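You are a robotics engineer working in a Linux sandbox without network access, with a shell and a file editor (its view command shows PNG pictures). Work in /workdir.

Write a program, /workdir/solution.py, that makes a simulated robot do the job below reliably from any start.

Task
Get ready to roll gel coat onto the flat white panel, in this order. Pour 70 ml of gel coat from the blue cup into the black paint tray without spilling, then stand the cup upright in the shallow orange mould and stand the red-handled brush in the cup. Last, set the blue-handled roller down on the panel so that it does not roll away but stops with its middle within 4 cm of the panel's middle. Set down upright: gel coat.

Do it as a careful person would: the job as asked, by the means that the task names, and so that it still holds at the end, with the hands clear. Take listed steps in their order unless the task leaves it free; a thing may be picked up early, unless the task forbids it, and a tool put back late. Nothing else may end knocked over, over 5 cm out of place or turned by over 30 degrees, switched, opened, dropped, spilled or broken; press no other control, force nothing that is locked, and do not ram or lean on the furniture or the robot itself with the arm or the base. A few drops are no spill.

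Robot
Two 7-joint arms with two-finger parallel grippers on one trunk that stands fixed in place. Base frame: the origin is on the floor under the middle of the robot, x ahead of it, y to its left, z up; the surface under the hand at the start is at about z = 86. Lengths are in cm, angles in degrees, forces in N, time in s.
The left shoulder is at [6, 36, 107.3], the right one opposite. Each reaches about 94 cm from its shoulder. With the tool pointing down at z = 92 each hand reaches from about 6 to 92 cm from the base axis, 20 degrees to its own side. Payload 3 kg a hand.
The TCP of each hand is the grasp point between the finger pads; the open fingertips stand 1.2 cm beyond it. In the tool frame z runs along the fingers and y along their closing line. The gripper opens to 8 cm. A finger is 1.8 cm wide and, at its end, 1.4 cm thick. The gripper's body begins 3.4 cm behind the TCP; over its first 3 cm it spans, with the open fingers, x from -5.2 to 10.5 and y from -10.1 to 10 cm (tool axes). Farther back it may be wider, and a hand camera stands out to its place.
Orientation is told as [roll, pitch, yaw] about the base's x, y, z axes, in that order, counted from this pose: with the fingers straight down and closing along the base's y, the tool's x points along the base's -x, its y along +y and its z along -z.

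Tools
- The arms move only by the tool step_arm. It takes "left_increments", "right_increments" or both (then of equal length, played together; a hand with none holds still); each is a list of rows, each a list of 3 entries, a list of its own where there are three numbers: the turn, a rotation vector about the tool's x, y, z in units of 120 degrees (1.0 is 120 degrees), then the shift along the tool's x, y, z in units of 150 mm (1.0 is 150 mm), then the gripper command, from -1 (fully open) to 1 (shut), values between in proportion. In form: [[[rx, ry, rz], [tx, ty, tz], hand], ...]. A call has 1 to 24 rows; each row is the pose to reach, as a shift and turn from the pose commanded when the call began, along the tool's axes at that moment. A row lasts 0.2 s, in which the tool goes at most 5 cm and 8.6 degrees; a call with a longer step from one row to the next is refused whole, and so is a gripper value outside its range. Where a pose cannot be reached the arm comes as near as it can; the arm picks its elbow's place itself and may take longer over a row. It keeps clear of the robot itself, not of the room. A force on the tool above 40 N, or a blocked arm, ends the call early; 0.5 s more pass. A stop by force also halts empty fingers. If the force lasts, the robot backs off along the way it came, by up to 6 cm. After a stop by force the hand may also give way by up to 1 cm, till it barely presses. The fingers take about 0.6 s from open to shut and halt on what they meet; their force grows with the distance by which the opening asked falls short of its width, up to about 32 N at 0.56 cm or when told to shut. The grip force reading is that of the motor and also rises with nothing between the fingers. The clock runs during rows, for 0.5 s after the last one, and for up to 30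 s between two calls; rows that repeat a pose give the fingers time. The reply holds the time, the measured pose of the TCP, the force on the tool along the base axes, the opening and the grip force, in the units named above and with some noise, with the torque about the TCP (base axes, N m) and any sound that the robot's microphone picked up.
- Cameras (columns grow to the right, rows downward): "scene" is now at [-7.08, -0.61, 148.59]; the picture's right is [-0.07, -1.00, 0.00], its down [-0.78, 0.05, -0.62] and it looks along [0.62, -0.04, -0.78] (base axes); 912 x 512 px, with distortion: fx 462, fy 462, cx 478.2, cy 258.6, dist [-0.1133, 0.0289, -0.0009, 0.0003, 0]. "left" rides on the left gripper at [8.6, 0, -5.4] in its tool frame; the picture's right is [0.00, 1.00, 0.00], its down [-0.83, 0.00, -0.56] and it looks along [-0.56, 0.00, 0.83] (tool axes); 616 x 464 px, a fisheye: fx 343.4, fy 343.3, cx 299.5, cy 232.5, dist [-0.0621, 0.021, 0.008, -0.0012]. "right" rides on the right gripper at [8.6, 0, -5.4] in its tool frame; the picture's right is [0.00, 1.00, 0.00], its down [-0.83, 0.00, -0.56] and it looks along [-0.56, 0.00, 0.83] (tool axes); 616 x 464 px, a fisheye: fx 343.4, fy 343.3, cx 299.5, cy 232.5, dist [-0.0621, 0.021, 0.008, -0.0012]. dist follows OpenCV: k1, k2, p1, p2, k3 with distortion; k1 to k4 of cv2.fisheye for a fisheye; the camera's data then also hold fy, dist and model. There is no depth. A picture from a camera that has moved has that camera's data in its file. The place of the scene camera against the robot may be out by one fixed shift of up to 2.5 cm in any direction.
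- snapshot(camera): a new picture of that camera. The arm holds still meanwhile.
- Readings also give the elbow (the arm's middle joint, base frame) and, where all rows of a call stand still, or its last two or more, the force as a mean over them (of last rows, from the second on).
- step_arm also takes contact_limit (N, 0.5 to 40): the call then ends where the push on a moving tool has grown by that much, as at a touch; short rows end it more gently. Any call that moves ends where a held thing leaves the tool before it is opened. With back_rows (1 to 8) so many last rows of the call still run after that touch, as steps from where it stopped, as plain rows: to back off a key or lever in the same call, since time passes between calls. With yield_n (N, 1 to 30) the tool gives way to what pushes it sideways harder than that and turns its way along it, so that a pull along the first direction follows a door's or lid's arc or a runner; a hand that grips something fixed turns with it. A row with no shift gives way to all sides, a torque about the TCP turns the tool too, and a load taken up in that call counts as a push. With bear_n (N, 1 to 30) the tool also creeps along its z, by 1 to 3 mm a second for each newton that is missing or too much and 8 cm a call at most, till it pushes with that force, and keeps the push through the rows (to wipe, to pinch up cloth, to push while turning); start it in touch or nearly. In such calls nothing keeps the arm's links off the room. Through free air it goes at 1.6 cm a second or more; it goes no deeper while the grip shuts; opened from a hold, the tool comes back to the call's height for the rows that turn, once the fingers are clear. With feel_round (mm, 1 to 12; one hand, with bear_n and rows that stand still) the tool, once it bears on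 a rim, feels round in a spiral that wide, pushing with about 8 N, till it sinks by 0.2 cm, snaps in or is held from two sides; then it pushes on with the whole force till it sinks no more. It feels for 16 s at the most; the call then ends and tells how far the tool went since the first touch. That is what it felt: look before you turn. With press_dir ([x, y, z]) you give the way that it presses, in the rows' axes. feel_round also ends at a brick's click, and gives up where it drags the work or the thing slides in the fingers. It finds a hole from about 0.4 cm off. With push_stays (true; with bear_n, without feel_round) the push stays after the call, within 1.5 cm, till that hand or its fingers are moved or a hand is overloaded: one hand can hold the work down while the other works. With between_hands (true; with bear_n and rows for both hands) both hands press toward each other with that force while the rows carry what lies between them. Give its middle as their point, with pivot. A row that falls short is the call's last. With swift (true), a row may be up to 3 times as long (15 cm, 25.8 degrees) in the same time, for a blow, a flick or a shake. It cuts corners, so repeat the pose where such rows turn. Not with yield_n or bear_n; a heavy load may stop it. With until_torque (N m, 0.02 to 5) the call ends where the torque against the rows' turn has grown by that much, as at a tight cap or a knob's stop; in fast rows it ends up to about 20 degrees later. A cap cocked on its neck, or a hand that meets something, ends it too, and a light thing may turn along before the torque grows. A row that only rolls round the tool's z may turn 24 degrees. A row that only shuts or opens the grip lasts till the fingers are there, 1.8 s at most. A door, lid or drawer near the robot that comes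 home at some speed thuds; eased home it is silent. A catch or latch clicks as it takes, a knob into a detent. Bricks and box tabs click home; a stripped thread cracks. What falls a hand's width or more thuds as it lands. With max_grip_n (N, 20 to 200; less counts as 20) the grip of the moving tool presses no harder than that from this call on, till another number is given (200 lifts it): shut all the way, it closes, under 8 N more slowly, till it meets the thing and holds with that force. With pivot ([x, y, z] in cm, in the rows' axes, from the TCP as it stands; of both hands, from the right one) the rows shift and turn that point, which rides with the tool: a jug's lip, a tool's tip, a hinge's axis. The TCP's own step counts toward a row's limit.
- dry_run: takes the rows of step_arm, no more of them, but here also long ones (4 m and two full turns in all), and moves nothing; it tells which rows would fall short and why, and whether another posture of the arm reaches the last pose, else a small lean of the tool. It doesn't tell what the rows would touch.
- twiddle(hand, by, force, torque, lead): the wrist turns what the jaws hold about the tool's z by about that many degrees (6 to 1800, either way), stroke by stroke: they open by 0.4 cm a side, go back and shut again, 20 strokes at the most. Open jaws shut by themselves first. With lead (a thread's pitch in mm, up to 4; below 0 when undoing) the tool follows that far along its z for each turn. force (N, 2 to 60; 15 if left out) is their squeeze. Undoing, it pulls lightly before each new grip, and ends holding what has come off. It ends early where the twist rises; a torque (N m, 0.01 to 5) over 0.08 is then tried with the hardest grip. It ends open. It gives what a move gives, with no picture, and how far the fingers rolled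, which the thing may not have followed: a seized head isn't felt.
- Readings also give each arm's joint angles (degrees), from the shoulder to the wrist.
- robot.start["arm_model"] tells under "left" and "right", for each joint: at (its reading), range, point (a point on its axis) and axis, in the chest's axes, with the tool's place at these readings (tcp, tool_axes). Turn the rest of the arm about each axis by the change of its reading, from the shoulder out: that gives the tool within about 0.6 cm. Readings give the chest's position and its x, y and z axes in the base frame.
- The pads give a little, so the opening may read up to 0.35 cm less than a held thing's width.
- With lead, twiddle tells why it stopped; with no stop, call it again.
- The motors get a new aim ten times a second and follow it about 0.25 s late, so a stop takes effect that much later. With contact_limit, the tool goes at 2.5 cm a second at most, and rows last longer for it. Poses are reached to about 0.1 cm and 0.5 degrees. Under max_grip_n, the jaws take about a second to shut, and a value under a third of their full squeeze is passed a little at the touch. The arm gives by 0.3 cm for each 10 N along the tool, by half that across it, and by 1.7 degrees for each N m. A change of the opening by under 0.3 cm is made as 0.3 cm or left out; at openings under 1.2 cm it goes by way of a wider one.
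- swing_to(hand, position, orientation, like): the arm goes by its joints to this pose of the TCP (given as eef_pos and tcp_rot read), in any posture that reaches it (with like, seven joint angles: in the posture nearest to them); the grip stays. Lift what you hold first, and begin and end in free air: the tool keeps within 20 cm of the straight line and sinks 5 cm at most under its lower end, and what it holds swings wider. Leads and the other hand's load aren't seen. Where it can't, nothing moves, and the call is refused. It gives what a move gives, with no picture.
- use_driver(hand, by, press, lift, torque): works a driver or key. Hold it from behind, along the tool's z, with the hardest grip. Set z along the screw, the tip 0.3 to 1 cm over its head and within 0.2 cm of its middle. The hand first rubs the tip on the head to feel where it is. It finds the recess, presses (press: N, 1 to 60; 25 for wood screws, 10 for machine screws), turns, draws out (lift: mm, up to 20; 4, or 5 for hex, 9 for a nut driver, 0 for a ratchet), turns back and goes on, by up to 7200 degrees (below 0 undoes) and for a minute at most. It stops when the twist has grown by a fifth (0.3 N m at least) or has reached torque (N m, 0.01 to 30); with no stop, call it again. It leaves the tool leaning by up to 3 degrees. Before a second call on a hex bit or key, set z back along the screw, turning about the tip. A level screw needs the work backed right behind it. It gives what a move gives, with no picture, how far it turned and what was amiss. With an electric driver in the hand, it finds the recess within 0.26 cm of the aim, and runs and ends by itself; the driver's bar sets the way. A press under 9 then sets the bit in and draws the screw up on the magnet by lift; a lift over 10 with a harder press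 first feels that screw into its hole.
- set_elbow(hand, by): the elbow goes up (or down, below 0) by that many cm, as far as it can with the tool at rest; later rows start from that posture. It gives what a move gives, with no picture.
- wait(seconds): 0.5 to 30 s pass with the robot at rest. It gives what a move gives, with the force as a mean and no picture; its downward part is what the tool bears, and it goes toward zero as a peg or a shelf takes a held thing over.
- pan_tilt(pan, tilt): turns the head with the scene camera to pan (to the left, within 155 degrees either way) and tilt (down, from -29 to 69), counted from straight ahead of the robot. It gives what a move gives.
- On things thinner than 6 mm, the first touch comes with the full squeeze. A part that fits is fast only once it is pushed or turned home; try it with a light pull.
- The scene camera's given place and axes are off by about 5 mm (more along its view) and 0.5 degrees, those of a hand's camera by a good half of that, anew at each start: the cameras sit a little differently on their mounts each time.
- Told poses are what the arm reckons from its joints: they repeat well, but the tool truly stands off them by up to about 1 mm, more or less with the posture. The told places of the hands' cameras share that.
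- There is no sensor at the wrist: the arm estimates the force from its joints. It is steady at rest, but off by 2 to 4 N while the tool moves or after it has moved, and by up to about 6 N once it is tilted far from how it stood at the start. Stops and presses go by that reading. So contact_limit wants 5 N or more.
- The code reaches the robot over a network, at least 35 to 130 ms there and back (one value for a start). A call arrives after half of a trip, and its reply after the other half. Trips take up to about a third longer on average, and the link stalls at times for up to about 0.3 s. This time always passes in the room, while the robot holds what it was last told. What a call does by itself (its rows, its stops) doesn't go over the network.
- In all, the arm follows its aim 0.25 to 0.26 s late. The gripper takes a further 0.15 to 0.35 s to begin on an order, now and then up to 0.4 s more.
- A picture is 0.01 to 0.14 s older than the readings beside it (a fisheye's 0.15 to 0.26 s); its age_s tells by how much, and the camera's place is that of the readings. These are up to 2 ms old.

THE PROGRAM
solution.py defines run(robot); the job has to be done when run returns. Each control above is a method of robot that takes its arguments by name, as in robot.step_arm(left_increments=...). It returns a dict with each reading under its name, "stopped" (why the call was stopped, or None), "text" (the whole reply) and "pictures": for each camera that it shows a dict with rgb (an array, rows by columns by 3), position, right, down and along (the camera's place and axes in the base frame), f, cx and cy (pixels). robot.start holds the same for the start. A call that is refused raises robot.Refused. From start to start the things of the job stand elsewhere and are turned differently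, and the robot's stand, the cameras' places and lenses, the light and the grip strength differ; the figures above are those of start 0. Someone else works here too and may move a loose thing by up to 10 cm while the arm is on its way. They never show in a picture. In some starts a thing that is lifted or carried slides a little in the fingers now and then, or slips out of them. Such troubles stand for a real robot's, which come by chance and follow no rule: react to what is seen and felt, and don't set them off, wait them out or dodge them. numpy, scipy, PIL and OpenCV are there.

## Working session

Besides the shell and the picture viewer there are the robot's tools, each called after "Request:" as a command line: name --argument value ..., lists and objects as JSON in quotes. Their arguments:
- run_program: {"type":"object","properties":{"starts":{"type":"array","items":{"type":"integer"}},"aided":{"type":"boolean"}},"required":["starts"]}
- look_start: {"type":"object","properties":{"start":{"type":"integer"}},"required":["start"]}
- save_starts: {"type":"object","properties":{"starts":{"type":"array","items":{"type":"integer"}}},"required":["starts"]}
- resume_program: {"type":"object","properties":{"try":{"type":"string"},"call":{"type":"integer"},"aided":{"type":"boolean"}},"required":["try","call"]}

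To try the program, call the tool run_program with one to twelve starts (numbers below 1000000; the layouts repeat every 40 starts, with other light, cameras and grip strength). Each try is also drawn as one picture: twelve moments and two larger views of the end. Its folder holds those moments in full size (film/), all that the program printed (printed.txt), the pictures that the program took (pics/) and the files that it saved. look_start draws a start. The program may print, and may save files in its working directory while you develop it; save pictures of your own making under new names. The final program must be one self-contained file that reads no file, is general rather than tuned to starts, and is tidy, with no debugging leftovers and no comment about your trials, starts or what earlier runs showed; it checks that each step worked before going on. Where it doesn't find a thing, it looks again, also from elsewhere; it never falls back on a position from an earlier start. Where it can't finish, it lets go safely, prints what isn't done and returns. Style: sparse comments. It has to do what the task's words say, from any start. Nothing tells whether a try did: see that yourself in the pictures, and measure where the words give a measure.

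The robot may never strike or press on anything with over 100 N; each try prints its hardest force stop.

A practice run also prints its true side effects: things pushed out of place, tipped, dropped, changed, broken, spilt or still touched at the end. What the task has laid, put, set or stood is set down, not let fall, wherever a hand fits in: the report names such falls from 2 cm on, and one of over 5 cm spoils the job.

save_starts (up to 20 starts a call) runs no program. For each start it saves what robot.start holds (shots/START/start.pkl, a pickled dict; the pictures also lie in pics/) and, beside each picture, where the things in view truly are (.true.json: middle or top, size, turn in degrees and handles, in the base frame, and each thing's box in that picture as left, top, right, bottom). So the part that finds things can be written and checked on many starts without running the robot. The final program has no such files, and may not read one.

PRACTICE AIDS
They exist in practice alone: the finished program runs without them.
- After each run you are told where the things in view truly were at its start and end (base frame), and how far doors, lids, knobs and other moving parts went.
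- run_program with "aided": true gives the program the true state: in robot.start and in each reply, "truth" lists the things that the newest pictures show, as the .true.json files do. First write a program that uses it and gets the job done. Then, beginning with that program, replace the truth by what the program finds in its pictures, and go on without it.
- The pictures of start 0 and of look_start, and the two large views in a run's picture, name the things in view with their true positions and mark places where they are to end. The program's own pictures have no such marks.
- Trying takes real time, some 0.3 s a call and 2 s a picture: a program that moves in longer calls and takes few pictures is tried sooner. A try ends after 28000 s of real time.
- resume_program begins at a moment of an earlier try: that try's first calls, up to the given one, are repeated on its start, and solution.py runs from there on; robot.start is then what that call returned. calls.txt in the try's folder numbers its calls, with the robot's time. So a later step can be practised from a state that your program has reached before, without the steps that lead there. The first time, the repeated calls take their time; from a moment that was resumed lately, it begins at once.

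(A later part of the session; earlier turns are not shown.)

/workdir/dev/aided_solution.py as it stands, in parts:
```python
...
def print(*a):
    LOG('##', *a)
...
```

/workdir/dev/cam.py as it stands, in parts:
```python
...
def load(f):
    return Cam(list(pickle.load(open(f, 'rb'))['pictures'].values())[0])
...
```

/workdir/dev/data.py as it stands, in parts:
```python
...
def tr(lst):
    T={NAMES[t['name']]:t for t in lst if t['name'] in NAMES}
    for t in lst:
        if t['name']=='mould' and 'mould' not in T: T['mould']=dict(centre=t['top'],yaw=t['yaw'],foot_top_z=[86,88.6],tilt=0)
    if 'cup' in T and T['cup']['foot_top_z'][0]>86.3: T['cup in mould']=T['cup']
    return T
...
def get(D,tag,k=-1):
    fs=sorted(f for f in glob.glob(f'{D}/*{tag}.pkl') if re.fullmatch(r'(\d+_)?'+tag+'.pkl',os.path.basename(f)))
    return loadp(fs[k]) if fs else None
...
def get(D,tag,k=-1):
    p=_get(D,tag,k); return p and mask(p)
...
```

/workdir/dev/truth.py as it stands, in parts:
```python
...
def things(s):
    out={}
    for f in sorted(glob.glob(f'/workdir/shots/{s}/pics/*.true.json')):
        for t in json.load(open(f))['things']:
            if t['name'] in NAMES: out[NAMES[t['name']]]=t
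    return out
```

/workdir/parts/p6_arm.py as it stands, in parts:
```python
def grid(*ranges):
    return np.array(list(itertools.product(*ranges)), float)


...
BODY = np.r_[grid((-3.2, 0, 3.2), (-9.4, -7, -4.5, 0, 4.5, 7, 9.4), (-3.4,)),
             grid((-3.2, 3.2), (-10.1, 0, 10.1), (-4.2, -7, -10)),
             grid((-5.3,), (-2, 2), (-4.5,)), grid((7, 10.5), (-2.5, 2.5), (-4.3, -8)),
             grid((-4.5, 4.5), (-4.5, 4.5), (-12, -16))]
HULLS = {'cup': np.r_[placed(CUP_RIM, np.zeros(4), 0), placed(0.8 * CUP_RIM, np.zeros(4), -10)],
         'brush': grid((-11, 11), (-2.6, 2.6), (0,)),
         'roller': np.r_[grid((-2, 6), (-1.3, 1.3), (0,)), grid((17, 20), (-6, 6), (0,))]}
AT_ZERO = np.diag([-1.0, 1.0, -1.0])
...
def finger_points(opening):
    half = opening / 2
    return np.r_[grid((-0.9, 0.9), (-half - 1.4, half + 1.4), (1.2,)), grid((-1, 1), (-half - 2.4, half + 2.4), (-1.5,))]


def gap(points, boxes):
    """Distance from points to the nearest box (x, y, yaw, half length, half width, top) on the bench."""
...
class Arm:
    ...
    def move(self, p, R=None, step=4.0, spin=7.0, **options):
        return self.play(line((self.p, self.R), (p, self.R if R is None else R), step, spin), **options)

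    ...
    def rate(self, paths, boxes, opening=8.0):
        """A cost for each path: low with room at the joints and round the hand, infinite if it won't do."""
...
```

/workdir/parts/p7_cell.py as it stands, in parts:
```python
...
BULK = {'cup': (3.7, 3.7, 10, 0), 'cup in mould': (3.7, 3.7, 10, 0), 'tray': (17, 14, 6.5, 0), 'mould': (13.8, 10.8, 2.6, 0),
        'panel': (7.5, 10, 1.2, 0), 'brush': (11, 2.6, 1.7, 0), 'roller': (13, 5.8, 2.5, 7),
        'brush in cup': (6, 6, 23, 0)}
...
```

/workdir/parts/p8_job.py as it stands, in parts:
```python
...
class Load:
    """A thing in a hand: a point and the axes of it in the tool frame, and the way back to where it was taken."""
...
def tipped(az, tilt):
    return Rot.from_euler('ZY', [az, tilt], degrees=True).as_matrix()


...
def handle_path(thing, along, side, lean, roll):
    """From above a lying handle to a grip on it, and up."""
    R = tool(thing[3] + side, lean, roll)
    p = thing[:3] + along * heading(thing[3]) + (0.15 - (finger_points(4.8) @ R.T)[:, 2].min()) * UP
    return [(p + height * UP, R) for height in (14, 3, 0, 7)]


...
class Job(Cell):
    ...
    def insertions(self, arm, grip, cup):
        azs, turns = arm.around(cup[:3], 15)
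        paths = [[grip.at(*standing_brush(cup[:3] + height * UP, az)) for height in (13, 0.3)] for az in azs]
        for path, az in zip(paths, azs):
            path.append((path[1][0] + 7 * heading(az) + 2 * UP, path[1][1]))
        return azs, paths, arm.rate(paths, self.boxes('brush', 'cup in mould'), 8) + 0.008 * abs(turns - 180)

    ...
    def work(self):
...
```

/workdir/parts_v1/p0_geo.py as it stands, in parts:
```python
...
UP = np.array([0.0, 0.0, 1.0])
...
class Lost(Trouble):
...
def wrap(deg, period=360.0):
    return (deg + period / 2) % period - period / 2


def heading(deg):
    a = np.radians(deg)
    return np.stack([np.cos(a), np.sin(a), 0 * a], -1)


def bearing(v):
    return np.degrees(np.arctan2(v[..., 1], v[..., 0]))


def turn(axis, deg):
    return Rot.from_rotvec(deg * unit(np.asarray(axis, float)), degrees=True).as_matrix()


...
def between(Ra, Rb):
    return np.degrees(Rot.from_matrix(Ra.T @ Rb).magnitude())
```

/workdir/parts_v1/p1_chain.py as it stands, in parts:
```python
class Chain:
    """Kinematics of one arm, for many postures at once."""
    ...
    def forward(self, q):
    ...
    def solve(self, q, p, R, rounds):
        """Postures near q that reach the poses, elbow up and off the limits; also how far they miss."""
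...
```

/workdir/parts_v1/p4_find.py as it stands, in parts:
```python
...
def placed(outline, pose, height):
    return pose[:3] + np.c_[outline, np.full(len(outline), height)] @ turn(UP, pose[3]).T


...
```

```bash
cd /workdir; cat > dev/mc.py <<'EOF'
import sys,os; os.environ['OMP_NUM_THREADS']='1'; os.environ['OPENBLAS_NUM_THREADS']='1'
exec(open('/workdir/dev/data.py').read())
import inspect,io,contextlib
OFF={0:(0,0),1:(-10,5),2:(0,0),3:(0,-5),4:(-5,-5),5:(0,0),6:(-5,-5),7:(10,0),8:(-10,5),9:(-10,0),10:(0,-5),11:(0,0),12:(-5,5),13:(-5,5),14:(10,5),15:(-5,-5),16:(5,5),17:(0,-5),18:(10,5),19:(-5,-5)}
def fixed(s):
    B={'fan':(102.5,-8.1,-105,13.4,11,126),'jug':(83.3,53,100,8.6,6,100.5),'mc1':(84.5,39,0,3.7,3.7,96),'mc2':(86.5,29,0,3.7,3.7,96),
       'flap':(66,-74,-30,13,11,100),'carton':(70,-92,0,18,16,104),'degas':(85,80,0,14,16,112),'pump':(101,28,0,6,6,116),'wall':(130,0,0,18,150,200)}
    return {k:(x+OFF[s][0],y+OFF[s][1],*r) for k,(x,y,*r) in B.items()}
def box(n,pose):
    l,w,h,a=BULK[n]; return (*(pose[:2]+a*heading(pose[3])[:2]),pose[3],l,w,pose[2]+h)
def foot(n,pose):
    x,y,yaw,l,w,_=box(n,pose); return placed(grid(np.linspace(-l,l,9),np.linspace(-w,w,7)),np.array([x,y,86.,yaw]),0.5)
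def layout(s,seed):
    T=tr(json.load(open(f'/workdir/shots/{s}/pics/000_scene.true.json'))['things'])
    W={n:np.r_[T[n]['centre'][:2],86.,T[n]['yaw']] for n in ('cup','tray','mould','brush','roller','panel')}
    W['roller'][:3]-=7*heading(W['roller'][3])
    rng=np.random.default_rng(seed*100+s)
    for n in list(W)*(seed>0):
        for _ in range(40):
            d,a={'cup':(8,0),'tray':(3,12),'mould':(4,12),'brush':(7,180),'roller':(7,180),'panel':(3,20)}[n]
            new=W[n]+np.r_[rng.uniform(-d,d,2),0,rng.uniform(-a,a)+(n in('tray','panel','mould'))*90*rng.integers(4)]
            if n=='roller': new[:3]+=7*(heading(W[n][3])-heading(new[3]))
            pts=foot(n,new)
            if gap(pts,[box(k,v) for k,v in W.items() if k!=n]+list(fixed(s).values())).min()>(2.5 if n=='cup' else 1) and pts[:,0].min()>25.5+OFF[s][0] and (n!='panel' or new[0]<79+OFF[s][0]) and (n!='mould' or new[0]<67+OFF[s][0]): W[n]=new; break
    return W
class Fake:
    class Refused(Exception): pass
    def __init__(s,k,W):
        s.start=pickle.load(open(f'/workdir/shots/{k}/start.pkl','rb')); s.W=W; s.fix=fixed(k); s.C={a:Chain(s.start,a) for a in('left','right')}
        s.q={a:s.C[a].q0.copy()[None] for a in s.C}; s.w={'left':8.,'right':8.}; s.t=0; s.near={}; s.held={}; s.log=[]
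    def pose(s,a): p,R,*_=s.C[a].forward(s.q[a]); return p[0],R[0]
    def state(s,stopped=None):
        r={'stopped':stopped,'clock':s.t}
        for a in s.C:
            p,R=s.pose(a); r.update({a+'_eef_pos':p,a+'_tcp_rot':Rot.from_matrix(R@AT_ZERO).as_euler('xyz',degrees=True),a+'_joint angles':s.q[a][0],a+'_gripper_width':s.w[a]})
        return r
    def ik(s,a,q,p,R):
        C=s.C[a]
        for k in range(6):
            t,Rn,pts,ax=C.forward(q); e=np.r_[(p-t[0])/100,Rot.from_matrix(R@Rn[0].T).as_rotvec()*0.5]
            if np.linalg.norm(e)<3e-4: break
            J=np.c_[np.cross(ax[0],t[0]-pts[0])/100,ax[0]*0.5].T; free=np.ones(7)
            for _ in range(2):
                Jf=J*free; d=np.degrees(Jf.T@np.linalg.solve(Jf@Jf.T+1e-5*np.eye(6),e)); hit=(q[0]+d>C.hi)|(q[0]+d<C.lo)
                if not hit.any(): break
                free[hit]=0
            q=np.clip(q+d/max(1,abs(d).max()/12),C.lo,C.hi)
        return q,np.linalg.norm(e)*100
    def rowsof(s,kw):
        a='left' if 'left_increments' in kw else 'right'; return a,kw[a+'_increments']
    def dry_run(s,**kw):
        a,rows=s.rowsof(kw); p,R=s.pose(a); q=s.q[a]; last=np.zeros(6)
        if len(rows)>24: raise s.Refused('rows')
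        for i,(rv,t,g) in enumerate(rows):
            x=np.r_[np.array(rv)*120,np.array(t)*15]; n=int(max(np.linalg.norm((x-last)[:3])/9,np.linalg.norm((x-last)[3:])/5))+1
            for y in np.linspace(last,x,n+1)[1:]: q,e=s.ik(a,q,p+R@y[3:],R@Rot.from_rotvec(y[:3],degrees=True).as_matrix())
            last=x
            if e>0.3: s.log.append(f'dry short {i}/{len(rows)} {q[0].round()} {s.where()}'); return {'would fall short':1}
        return {}
    def where(s):
        f=sys._getframe(); out=[]
        while f:
            if f.f_code.co_name in('view','park','pick','over_tray','read_level','tip','stand_cup','stand_brush','lay_roller','pour','put_back','go','release','lower') or f.f_code.co_name.startswith('re_'): out.append(f.f_code.co_name)
            f=f.f_back
        return '<'.join(out)
    def step_arm(s,**kw):
        a,rows=s.rowsof(kw); p,R=s.pose(a); lp,lR=p,R; arm=s.job.arms[a=='right']; wh=s.where()
        if len(rows)>24: raise s.Refused('rows')
        for rv,t,g in rows:
            P,RR=p+R@np.array(t)*15,R@Rot.from_rotvec(np.array(rv)*120,degrees=True).as_matrix()
            if np.linalg.norm(P-lp)>5 or between(lR,RR)>8.6: raise s.Refused('row too long %.1f %.1f'%(np.linalg.norm(P-lp),between(lR,RR)))
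            lp,lR=P,RR; s.q[a],e=s.ik(a,s.q[a],P,RR); s.t+=0.2
            if e>0.5: s.log.append(f'short {e:.1f} {s.q[a][0].round()} {wh}')
            s.check(a,arm,wh)
        s.t+=1; want=4*(1-g)
        if want==0 and a not in s.held:
            n=min(('cup','brush','roller'),key=lambda n:np.linalg.norm((s.W[n][:3]-lp)[:2])); pose=s.W[n]
            s.held[a]=n,(pose[:3]-lp)@lR,lR.T@turn(UP,pose[3]); s.w[a]=7.1 if n=='cup' else 2.3
        elif want>0:
            s.w[a]=want; s.held.pop(a,None)
        return s.state()
    def check(s,a,arm,wh):
        t,R,pts,_=s.C[a].forward(s.q[a]); t,R,pts=t[0],R[0],pts[0]
        held=s.held.get(a,[None])[0]
        if held:
            _,o,A=s.held[a]; s.W[held]=np.r_[t+R@o,bearing(R@A[:,0])]; s.up=getattr(s,'up',{}); s.up[held]=abs((R@A)[2,0])>0.7
        boxes=dict(s.fix); boxes['bench']=(75,0,0,50,150,86)
        for n,pose in s.W.items():
            if n!=held: boxes[n]=(*s.W['cup'][:2],0,4,4,109) if n=='brush' and getattr(s,'up',{}).get(n) else box(n,pose)
        links=np.concatenate([np.linspace(pts[3],pts[5],5),pts[6:7]])
        groups={'body':(t+BODY@R.T,0),'link':(links,7),'tips':(t+finger_points(s.w[a])@R.T,0)}
        if held and 'go' in wh and arm.load: groups['load']=(t+(arm.load.point+(grid((-5.7,6),(-1,1),(-1,)).tolist()+grid((19,),(-6,6),(-1,)).tolist() if held=='roller' else HULLS[held])@arm.load.axes.T)@R.T,0)
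        for g,(P,r) in groups.items():
            for n,b in boxes.items():
                if g=='tips' and (n in('bench','panel') or n in wh or 'go' not in wh and n in('cup','brush','roller')) or g=='body' and n=='cup' and 'stand_brush' not in wh and 'go' not in wh: continue
                d=gap(P,[b]).min()-r
                if d<0.3 and d<s.near.get((g,n),(9,))[0]: s.near[g,n]=(round(float(d),1),wh)
    def swing_to(s,hand,position,orientation,like): s.q[hand]=np.array([like]); s.t+=2; return s.state()
    def wait(s,seconds): s.t+=seconds; return s.state()
    def pan_tilt(s,**k): return s.state()
class Sim(Job):
    amount=134.
    def truth(s,n): return s.robot.W['cup' if n=='cup in mould' else n]*[1,1,0,1]+[0,0,s.foot(n,s.robot.W['cup' if n=='cup in mould' else n]),0]
    def survey(s,p): s.things={n:s.truth(n) for n in s.robot.W}
    def head_picture(s): return None
    def cup_from_head(s): return None
    def spot(s,p,n,place): return s.truth(n)
    def follow(s,n,*a,**k): return True
    def note_cartons(s,*a):
        x,y,yaw,l,w,top=s.robot.fix['flap']; s.clutter=[(x,y,yaw,l+1,w+1,102)]
    def gauge(s,arm,*a): return SimpleNamespace(amount=s.amount,sure=True,slid=False)
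    def tip(s,*a):
        s.amount=74 if s.amount>100 else 64; return Job.tip(s,*a)
Arm.snapshot=lambda s,rest=0:None; Arm.look=lambda s:None
Arm.lower=lambda s,p,R,slack=1:s.move(p,R,2)
camera_mount=lambda *a:np.zeros(6)
_cal=Arm.calibrate
def cal(s,place):
    with suppress(AttributeError): _cal(s,place)
    return [None]*3
Arm.calibrate=cal
held_brush=lambda *a:None; brush_in_cup=lambda *a:True; Picture=lambda *a:None
_pb=Job.put_back
def one(a):
    k,seed=a; W=layout(k,seed); W0={n:v.copy() for n,v in W.items()}; r=Fake(k,W); r.start=dict(r.start); j=Sim(r); r.job=j; j.state=r.state(); fails=[]
    for n in ('pour','stand_cup','stand_brush','lay_roller'):
        def wrapd(fn=getattr(j,n),n=n):
            try: fn()
            except (Trouble,r.Refused) as e:
                import traceback; tb=traceback.extract_tb(e.__traceback__); fails.append(f'{n}: {e} @'+'>'.join(f.name for f in tb[1:]))
                if len(fails)>1: raise Lost('x')
                raise
            j.done.add(getattr(j,n))
        setattr(j,n,wrapd)
    out=io.StringIO()
    with contextlib.redirect_stdout(out): j.work()
    ok='All done' in out.getvalue()
    txt=f'{k:2d}/{seed} {"ok  " if ok else "FAIL"} t={r.t:.0f} {fails[:2] or ""} {r.near or ""} {r.log[:2] if fails else len(r.log) or ""}'
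    if fails: txt+='\n      '+' '.join('%s(%.0f,%.0f,%.0f)'%(n[:2],*v[[0,1]],wrap(v[3])) for n,v in W0.items())
    return ok,txt,bool(fails or r.near)
if __name__=='__main__':
    import multiprocessing as mp
    jobs=eval(sys.argv[1]); n=0
    with mp.Pool(2) as P:
        for ok,txt,odd in P.imap(one,jobs):
            n+=ok
            if odd or len(jobs)<8: print(txt,flush=True)
    print(n,'of',len(jobs))
EOF
time python dev/mc.py "[(k,0) for k in range(20)]"
```

```text
 0/0 ok   t=289  {('link', 'cup'): (0.1, 'pick<pour'), ('body', 'brush'): (-1.8, 'release<stand_brush'), ('link', 'brush'): (-1.9, 'release<stand_brush')} 
 1/0 ok   t=298  {('link', 'cup'): (0.1, 'pick<pour'), ('body', 'brush'): (-0.8, 'release<stand_brush'), ('link', 'brush'): (-0.5, 'release<stand_brush')} 
 2/0 ok   t=297  {('link', 'cup'): (-0.1, 'pick<pour'), ('body', 'brush'): (-0.8, 'release<stand_brush'), ('link', 'brush'): (-0.5, 'release<stand_brush')} 
 3/0 ok   t=299  {('link', 'cup'): (0.1, 'pick<pour'), ('body', 'brush'): (-0.9, 'release<stand_brush'), ('link', 'brush'): (-0.9, 'release<stand_brush')} 
 4/0 ok   t=307  {('link', 'cup'): (0.1, 'pick<pour'), ('body', 'brush'): (-0.9, 'release<stand_brush'), ('link', 'brush'): (-0.7, 'release<stand_brush')} 2
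 5/0 ok   t=304  {('link', 'cup'): (-0.1, 'pick<pour'), ('body', 'brush'): (-1.0, 'release<stand_brush'), ('link', 'brush'): (-1.0, 'release<stand_brush')} 
 6/0 ok   t=302  {('link', 'cup'): (-0.1, 'pick<pour'), ('body', 'brush'): (-0.5, 'release<stand_brush'), ('link', 'brush'): (-0.2, 'release<stand_brush')} 
 7/0 ok   t=313  {('link', 'cup'): (-0.1, 'pick<pour'), ('body', 'brush'): (-1.0, 'release<stand_brush'), ('link', 'brush'): (-1.1, 'release<stand_brush')} 
 8/0 ok   t=321  {('link', 'cup'): (0.0, 'pick<pour'), ('body', 'brush'): (-0.8, 'release<stand_brush'), ('link', 'brush'): (-0.5, 'release<stand_brush')} 
 9/0 ok   t=290  {('link', 'cup'): (0.1, 'pick<pour'), ('body', 'brush'): (-0.5, 'release<stand_brush'), ('link', 'brush'): (-0.3, 'release<stand_brush')} 
10/0 ok   t=284  {('link', 'cup'): (-0.1, 'pick<pour'), ('body', 'brush'): (-1.0, 'release<stand_brush'), ('link', 'brush'): (-1.1, 'release<stand_brush')} 
11/0 ok   t=282  {('link', 'cup'): (0.0, 'pick<pour'), ('body', 'brush'): (-1.1, 'release<stand_brush'), ('link', 'brush'): (-1.4, 'release<stand_brush')} 
12/0 ok   t=286  {('link', 'cup'): (0.0, 'pick<pour'), ('body', 'brush'): (-0.8, 'release<stand_brush'), ('link', 'brush'): (-0.5, 'release<stand_brush')} 
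13/0 ok   t=289  {('link', 'cup'): (0.1, 'pick<pour'), ('body', 'brush'): (-0.9, 'release<stand_brush'), ('link', 'brush'): (-0.8, 'release<stand_brush')} 
14/0 ok   t=303  {('link', 'cup'): (0.1, 'pick<pour'), ('body', 'brush'): (-1.2, 'release<stand_brush'), ('link', 'brush'): (-1.7, 'release<stand_brush')} 
15/0 ok   t=301  {('link', 'cup'): (-0.0, 'pick<pour'), ('body', 'brush'): (-0.8, 'release<stand_brush'), ('link', 'brush'): (-0.5, 'release<stand_brush'), ('body', 'fan'): (-1.2, 'go<view<lay_roller')} 
16/0 ok   t=281  {('link', 'cup'): (0.1, 'pick<pour'), ('body', 'brush'): (-1.1, 'release<stand_brush'), ('link', 'brush'): (-1.5, 'release<stand_brush')} 
17/0 ok   t=295  {('link', 'cup'): (0.1, 'pick<pour'), ('body', 'brush'): (-0.9, 'release<stand_brush'), ('link', 'brush'): (-0.7, 'release<stand_brush')} 
18/0 ok   t=291  {('link', 'cup'): (0.1, 'pick<pour'), ('body', 'brush'): (-1.0, 'release<stand_brush'), ('link', 'brush'): (-1.1, 'release<stand_brush')} 
19/0 ok   t=289  {('link', 'cup'): (0.1, 'pick<pour'), ('body', 'brush'): (-0.6, 'release<stand_brush'), ('link', 'brush'): (-0.6, 'release<stand_brush')} 
20 of 20
real	1m26.752s
user	2m45.065s
sys	0m0.314s
```

```bash
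cd /workdir; python - <<'EOF'
import sys; sys.path.insert(0,'/workdir/dev'); from ed import sub
sub('/workdir/dev/mc.py',"links=np.concatenate([np.linspace(pts[3],pts[5],5),pts[6:7]])","links=np.concatenate([np.linspace(pts[3],pts[5],5),[t-18*R[:,2]]])",
"                d=gap(P,[b]).min()-r\n","                if n=='brush' and 'release<stand_brush' in wh: continue\n                d=gap(P,[b]).min()-r\n")
EOF
time python dev/mc.py "[(k,s) for k in range(20) for s in range(1,7)]" | cut -c1-420
```

```text
 0/3 ok   t=408 ['stand_brush: the right arm fell short @stand_brush>go>play']  ['dry short 9/12 [ 62.  84.  80.  21. -90. 115. -28.] go<pick<stand_brush', 'dry short 9/13 [ 69.  74.  59.  10. -68. 118. -35.] go<pick<stand_brush']
      cu(54,17,160) tr(45,-5,173) mo(55,34,-176) br(32,27,-71) ro(52,-38,-99) pa(79,-2,-178)
 1/1 FAIL t=347 ['lay_roller: the right arm has no way there @lay_roller>pick>go', 'lay_roller: the right arm has no way there @lay_roller>pick>go']  []
      cu(35,15,-90) tr(39,-10,80) mo(54,31,72) br(28,31,9) ro(49,-45,-141) pa(67,-10,165)
 1/5 ok   t=312  {('load', 'fan'): (0.1, 'go<lay_roller')} 
 1/6 FAIL t=345 ['lay_roller: the right arm has no way there @lay_roller>pick>go', 'lay_roller: the right arm has no way there @lay_roller>pick>go']  ['dry short 11/18 [-38. -11.  96. 123. -25.  65. -67.] go<over_tray<pour', 'short 3.4 [-44. -14.  99. 124. -27.  53. -79.] go<over_tray<pour']
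      cu(35,21,-90) tr(39,-9,-176) mo(52,26,90) br(21,29,-100) ro(33,-41,-94) pa(67,-6,-12)
 2/6 FAIL t=212 ['stand_brush: the left arm has no way there @stand_brush>pick>go', 'stand_brush: the left arm has no way there @stand_brush>pick>go']  []
      cu(33,19,79) tr(44,-5,-81) mo(65,29,-102) br(41,41,-6) ro(63,-43,-176) pa(75,-13,169)
 4/2 FAIL t=206 ['pour: the left arm has no way there @pour>over_tray>go', 'pour: the left arm has no way there @pour>over_tray>go']  []
      cu(41,29,-91) tr(38,-28,97) mo(59,24,-88) br(32,12,-162) ro(43,-54,-3) pa(73,-11,88)
 4/3 FAIL t=211 ['pour: the left arm has no way there @pour>over_tray>go', 'pour: the left arm has no way there @pour>over_tray>go']  []
      cu(40,26,-91) tr(37,-30,84) mo(59,26,81) br(31,8,-104) ro(46,-57,-124) pa(71,-16,-86)
 5/2 ok   t=285  {('load', 'fan'): (-0.0, 'go<lay_roller')} 
 7/1 FAIL t=233 ['pour: the left arm fell short @pour>read_level>move>play', 'pour: the left arm fell short @pour>read_level>move>play']  ['short 1.0 [ 41.  74.  58.  16. -90. 107. -79.] read_level<pour', 'short 1.9 [ 42.  74.  58.  16. -90. 108. -78.] read_level<pour']
      cu(61,17,105) tr(59,-9,177) mo(66,50,-4) br(44,38,-79) ro(43,-33,-91) pa(86,-22,-10)
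 7/2 FAIL t=214 ['stand_brush: the left arm has no way there @stand_brush>pick>go', 'stand_brush: the left arm has no way there @stand_brush>pick>go']  []
      cu(55,17,105) tr(55,-13,170) mo(66,47,87) br(51,42,85) ro(45,-39,4) pa(85,-23,84)
 8/2 FAIL t=219 ['stand_brush: the left arm has no way there @stand_brush>pick>go', 'stand_brush: the left arm has no way there @stand_brush>pick>go']  []
      cu(32,18,77) tr(40,-7,106) mo(55,31,170) br(21,40,-91) ro(34,-49,85) pa(66,-15,-166)
 8/5 ok   t=280  {('body', 'brush'): (0.2, 'pick<stand_brush'), ('link', 'fan'): (-0.0, 'go<view<lay_roller')} 
 9/3 FAIL t=225 ['stand_brush: the left arm has no way there @stand_brush>pick>go', 'stand_brush: the left arm has no way there @stand_brush>pick>go']  []
      cu(39,10,-5) tr(34,-13,-93) mo(57,28,-86) br(39,37,-119) ro(41,-46,29) pa(62,-18,-13)
 9/4 ok   t=287  {('body', 'brush'): (0.2, 'pick<stand_brush')} 
 9/5 ok   t=287  {('body', 'brush'): (0.2, 'pick<stand_brush')} 
10/1 ok   t=312  {('body', 'fan'): (0.2, 'pick<lay_roller')} 
12/1 ok   t=289  {('load', 'fan'): (-0.1, 'go<lay_roller')} 
12/3 FAIL t=218 ['stand_brush: the left arm has no way there @stand_brush>pick>go', 'stand_brush: the left arm has no way there @stand_brush>pick>go']  []
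      cu(61,17,-59) tr(42,-14,169) mo(58,45,-77) br(34,31,34) ro(74,-43,-169) pa(73,-6,76)
12/5 ok   t=290  {('load', 'fan'): (0.0, 'go<lay_roller')} 
12/6 FAIL t=319 ['stand_brush: the right arm fell short @stand_brush>go>play', 'stand_brush: the left arm has no way there @stand_brush>pick>go'] {('body', 'mould'): (-0.8, 'put_back'), ('body', 'bench'): (-1.9, 'put_back'), ('tips', 'mould'): (-2.2, 'put_back')} ['short 1.8 [ 59.  65.  89.  17. -91. 133. -27.] go<stand_brush', 'short 3.9 [ 59.  65.  95.  17. -96. 135. -27.] go<stand_brush']
      cu(55,16,-59) tr(40,-12,-10) mo(60,38,8) br(35,26,-80) ro(67,-48,135) pa(74,-4,-14)
13/2 ok   t=305  {('body', 'brush'): (0.2, 'pick<stand_brush')} 
13/4 FAIL t=342 ['lay_roller: the right arm has no way there @lay_roller>pick>go', 'lay_roller: the right arm has no way there @lay_roller>pick>go']  []
      cu(37,20,95) tr(38,-10,95) mo(60,37,83) br(31,32,-143) ro(27,-36,-4) pa(73,-11,161)
15/2 ok   t=306  {('body', 'fan'): (-1.2, 'pick<lay_roller')} 
15/3 ok   t=301  {('body', 'fan'): (-1.9, 'go<view<lay_roller')} 
15/4 ok   t=289  {('body', 'fan'): (0.0, 'go<view<lay_roller')} 
15/5 FAIL t=329 ['lay_roller: the right arm has no way there @lay_roller>pick>go', 'lay_roller: the right arm has no way there @lay_roller>pick>go'] {('body', 'fan'): (-0.5, 'go<park')} []
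      cu(55,3,-177) tr(41,-17,165) mo(52,25,80) br(29,26,-67) ro(63,-58,157) pa(73,-28,0)
17/2 FAIL t=124 ['pour: the left arm has no way there @pour>take_cup>pick>go', 'pour: the left arm has no way there @pour>take_cup>pick>go']  ['dry short 1/13 [-69.  12. 107. 108. -39.  74. -90.] go<park']
      cu(75,5,-146) tr(42,-17,92) mo(58,34,-78) br(38,14,171) ro(55,-55,124) pa(76,-19,166)
17/4 FAIL t=135 ['pour: the left arm has no way there @pour>take_cup>pick>go', 'pour: the left arm has no way there @pour>take_cup>pick>go']  []
      cu(77,0,-146) tr(45,-19,104) mo(60,30,-166) br(36,20,-93) ro(36,-63,32) pa(75,-20,-96)
17/5 FAIL t=135 ['pour: the left arm has no way there @pour>take_cup>pick>go', 'pour: the left arm has no way there @pour>take_cup>pick>go']  []
      cu(74,-0,-146) tr(47,-16,-3) mo(55,35,-86) br(34,14,119) ro(34,-55,-10) pa(76,-19,-18)
18/6 ok   t=295  {('load', 'fan'): (-0.3, 'go<lay_roller')} 1
104 of 120
real	6m30.203s
user	12m48.007s
sys	0m0.546s
```

```bash
cd /workdir; cat > dev/t_diag.py <<'EOF'
exec(open('/workdir/dev/mc.py').read().split("if __name__")[0])
def job(k,seed):
    W=layout(k,seed); r=Fake(k,W); j=Sim(r); r.job=j; j.state=r.state(); j.survey(None); return j
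for k,seed in ((2,6),(7,2),(8,2),(9,3),(12,3),(12,6),(0,3)):
    j=job(k,seed); j.things['cup in mould']=j.things['mould']+[0,0,.6,0]; del j.things['cup']; b=j.things['brush']; print(k,seed,b,j.things['mould'])
    for arm in j.arms:
        for side in (0,180):
            opts=grid((-3.8,),(side,),(-25,-12,0,12,25,38),(0,)); P=[handle_path(b,*o) for o in opts]
            ins=[j.insertions(arm,Load(SimpleNamespace(p=p[2][0],R=p[2][1]),'brush',b[:3]+UP,tipped(b[3],0),None),j.things['cup in mould'])[2].min() for p in P]
            print('  ',arm.side,side,'reach',arm.rate(P,[],4.8),'room',arm.rate(P,j.boxes('brush'),4.8),'ins',np.array(ins))
EOF
python dev/t_diag.py
```

```text
2 6 [40.68 40.85 86.   -6.22] [ 64.85  28.7   86.   258.26]
   left 0 reach [3.35 3.25 9.08  inf  inf  inf] room [3.35 3.25 9.08  inf  inf  inf] ins [8.33 3.12 1.84 1.63 1.48 1.29]
   left 180 reach [ inf  inf 9.6  3.18 2.1  2.07] room [ inf  inf 9.6  3.18 2.1  2.07] ins [1.33 1.36 1.38  inf  inf  inf]
   right 0 reach [inf inf inf inf inf inf] room [inf inf inf inf inf inf] ins [10.67   inf  1.74  1.35  1.21  1.13]
   right 180 reach [inf inf inf inf inf inf] room [inf inf inf inf inf inf] ins [1.02 1.06 1.29  inf 8.42  inf]
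7 2 [51.16 41.85 86.   85.44] [66.17 47.13 86.   87.02]
   left 0 reach [2.75 1.57 1.51 1.55 1.6  1.97] room [inf inf inf inf inf inf] ins [8.23 3.09 1.81 1.6  1.44 1.21]
   left 180 reach [ inf 2.67 1.51 1.49 1.49 1.84] room [inf inf inf inf inf inf] ins [1.27 1.3  1.32  inf  inf  inf]
   right 0 reach [ inf  inf  inf  inf 5.77 3.88] room [inf inf inf inf inf inf] ins [inf inf inf inf inf inf]
   right 180 reach [2.78  inf  inf  inf  inf  inf] room [inf inf inf inf inf inf] ins [inf inf inf inf inf inf]
8 2 [ 21.04  39.52  86.   269.06] [ 54.7   31.11  86.   169.99]
   left 0 reach [inf inf inf inf inf inf] room [inf inf inf inf inf inf] ins [8.42 2.87 2.03 1.86 1.72 1.7 ]
   left 180 reach [inf inf inf inf inf inf] room [inf inf inf inf inf inf] ins [1.62 1.61 1.63  inf  inf  inf]
   right 0 reach [2.46 1.24  inf  inf  inf  inf] room [2.46 1.24  inf  inf  inf  inf] ins [ inf  inf 1.78 1.48 1.17 1.11]
   right 180 reach [ inf  inf  inf 1.86 1.98 2.35] room [ inf  inf  inf 1.86 1.98 2.35] ins [ 0.94  1.09  1.17   inf 12.3    inf]
9 3 [ 39.    37.48  86.   240.61] [ 56.81  28.31  86.   -86.48]
   left 0 reach [8.28 4.82 3.41 2.4  1.94 2.05] room [10.98  7.93   inf   inf   inf   inf] ins [8.39 3.29 2.   1.79 1.65 1.62]
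   left 180 reach [3.2  2.49 3.4  4.73 5.3  5.94] room [ inf  inf  inf 7.93 9.26  inf] ins [1.53 1.53 1.52  inf  inf  inf]
   right 0 reach [2.57  inf  inf  inf  inf  inf] room [5.26  inf  inf  inf  inf  inf] ins [ inf  inf 1.66 1.39 1.1  1.1 ]
   right 180 reach [ inf  inf  inf  inf 1.41 1.78] room [ inf  inf  inf  inf 5.36  inf] ins [0.93 1.09 1.17  inf 8.26  inf]
12 3 [34.46 31.44 86.   34.42] [ 58.36  44.67  86.   -77.06]
   left 0 reach [5.95  inf  inf  inf  inf  inf] room [5.95  inf  inf  inf  inf  inf] ins [8.13 3.01 1.96 1.75 1.6  1.51]
   left 180 reach [ inf  inf  inf  inf 4.7  3.09] room [ inf  inf  inf  inf 4.7  3.09] ins [1.49 1.48 1.48  inf  inf  inf]
   right 0 reach [2.62 1.12 0.92 0.95 1.13 1.6 ] room [2.62 1.12 0.92 0.95 1.13 1.6 ] ins [inf inf inf inf inf inf]
   right 180 reach [2.39 1.03 0.92 1.03 1.36  inf] room [2.39 1.03 0.92 1.03 1.36  inf] ins [inf inf inf inf inf inf]
12 6 [ 35.32  26.09  86.   -79.96] [59.52 38.46 86.    8.47]
   left 0 reach [5.04 8.39  inf  inf  inf  inf] room [5.04 8.49  inf  inf  inf  inf] ins [8.13 3.01 1.95 1.74 1.59 1.51]
   left 180 reach [ inf  inf  inf 8.23 3.81 3.01] room [ inf  inf  inf 8.42 4.06 3.04] ins [1.49 1.5  1.5   inf  inf  inf]
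   right 0 reach [2.38 1.05 0.95 1.07  inf  inf] room [2.38 1.15 1.12 1.23  inf  inf] ins [10.79   inf  1.77  1.53  1.36  1.12]
   right 180 reach [ inf 4.35 3.95 3.8  2.88 2.77] room [ inf 4.42 4.12 3.98 3.13 2.81] ins [1.19 1.23 1.28  inf 3.53  inf]
0 3 [ 31.64  27.35  86.   -71.45] [ 55.44  34.4   86.   184.1 ]
   left 0 reach [7.61  inf  inf  inf  inf  inf] room [7.61  inf  inf  inf  inf  inf] ins [8.14 2.86 2.02 1.82 1.71 1.66]
   left 180 reach [ inf  inf  inf  inf 9.35 4.03] room [  inf   inf   inf   inf 10.16  6.87] ins [1.63 1.62 1.61  inf  inf  inf]
   right 0 reach [2.35 1.05 0.94 1.06 1.72  inf] room [2.35 1.45 1.28 1.18 1.76  inf] ins [ inf  inf 1.76 1.35 1.16 1.15]
   right 180 reach [ inf 6.36 5.48 4.56 3.19 3.1 ] room [ inf 6.4  5.82 5.05 4.    inf] ins [0.98 1.05 1.24  inf 5.77  inf]<string>:656: UserWarning: Gimbal lock detected. Setting third angle to zero since it is not possible to uniquely determine all angles.
```

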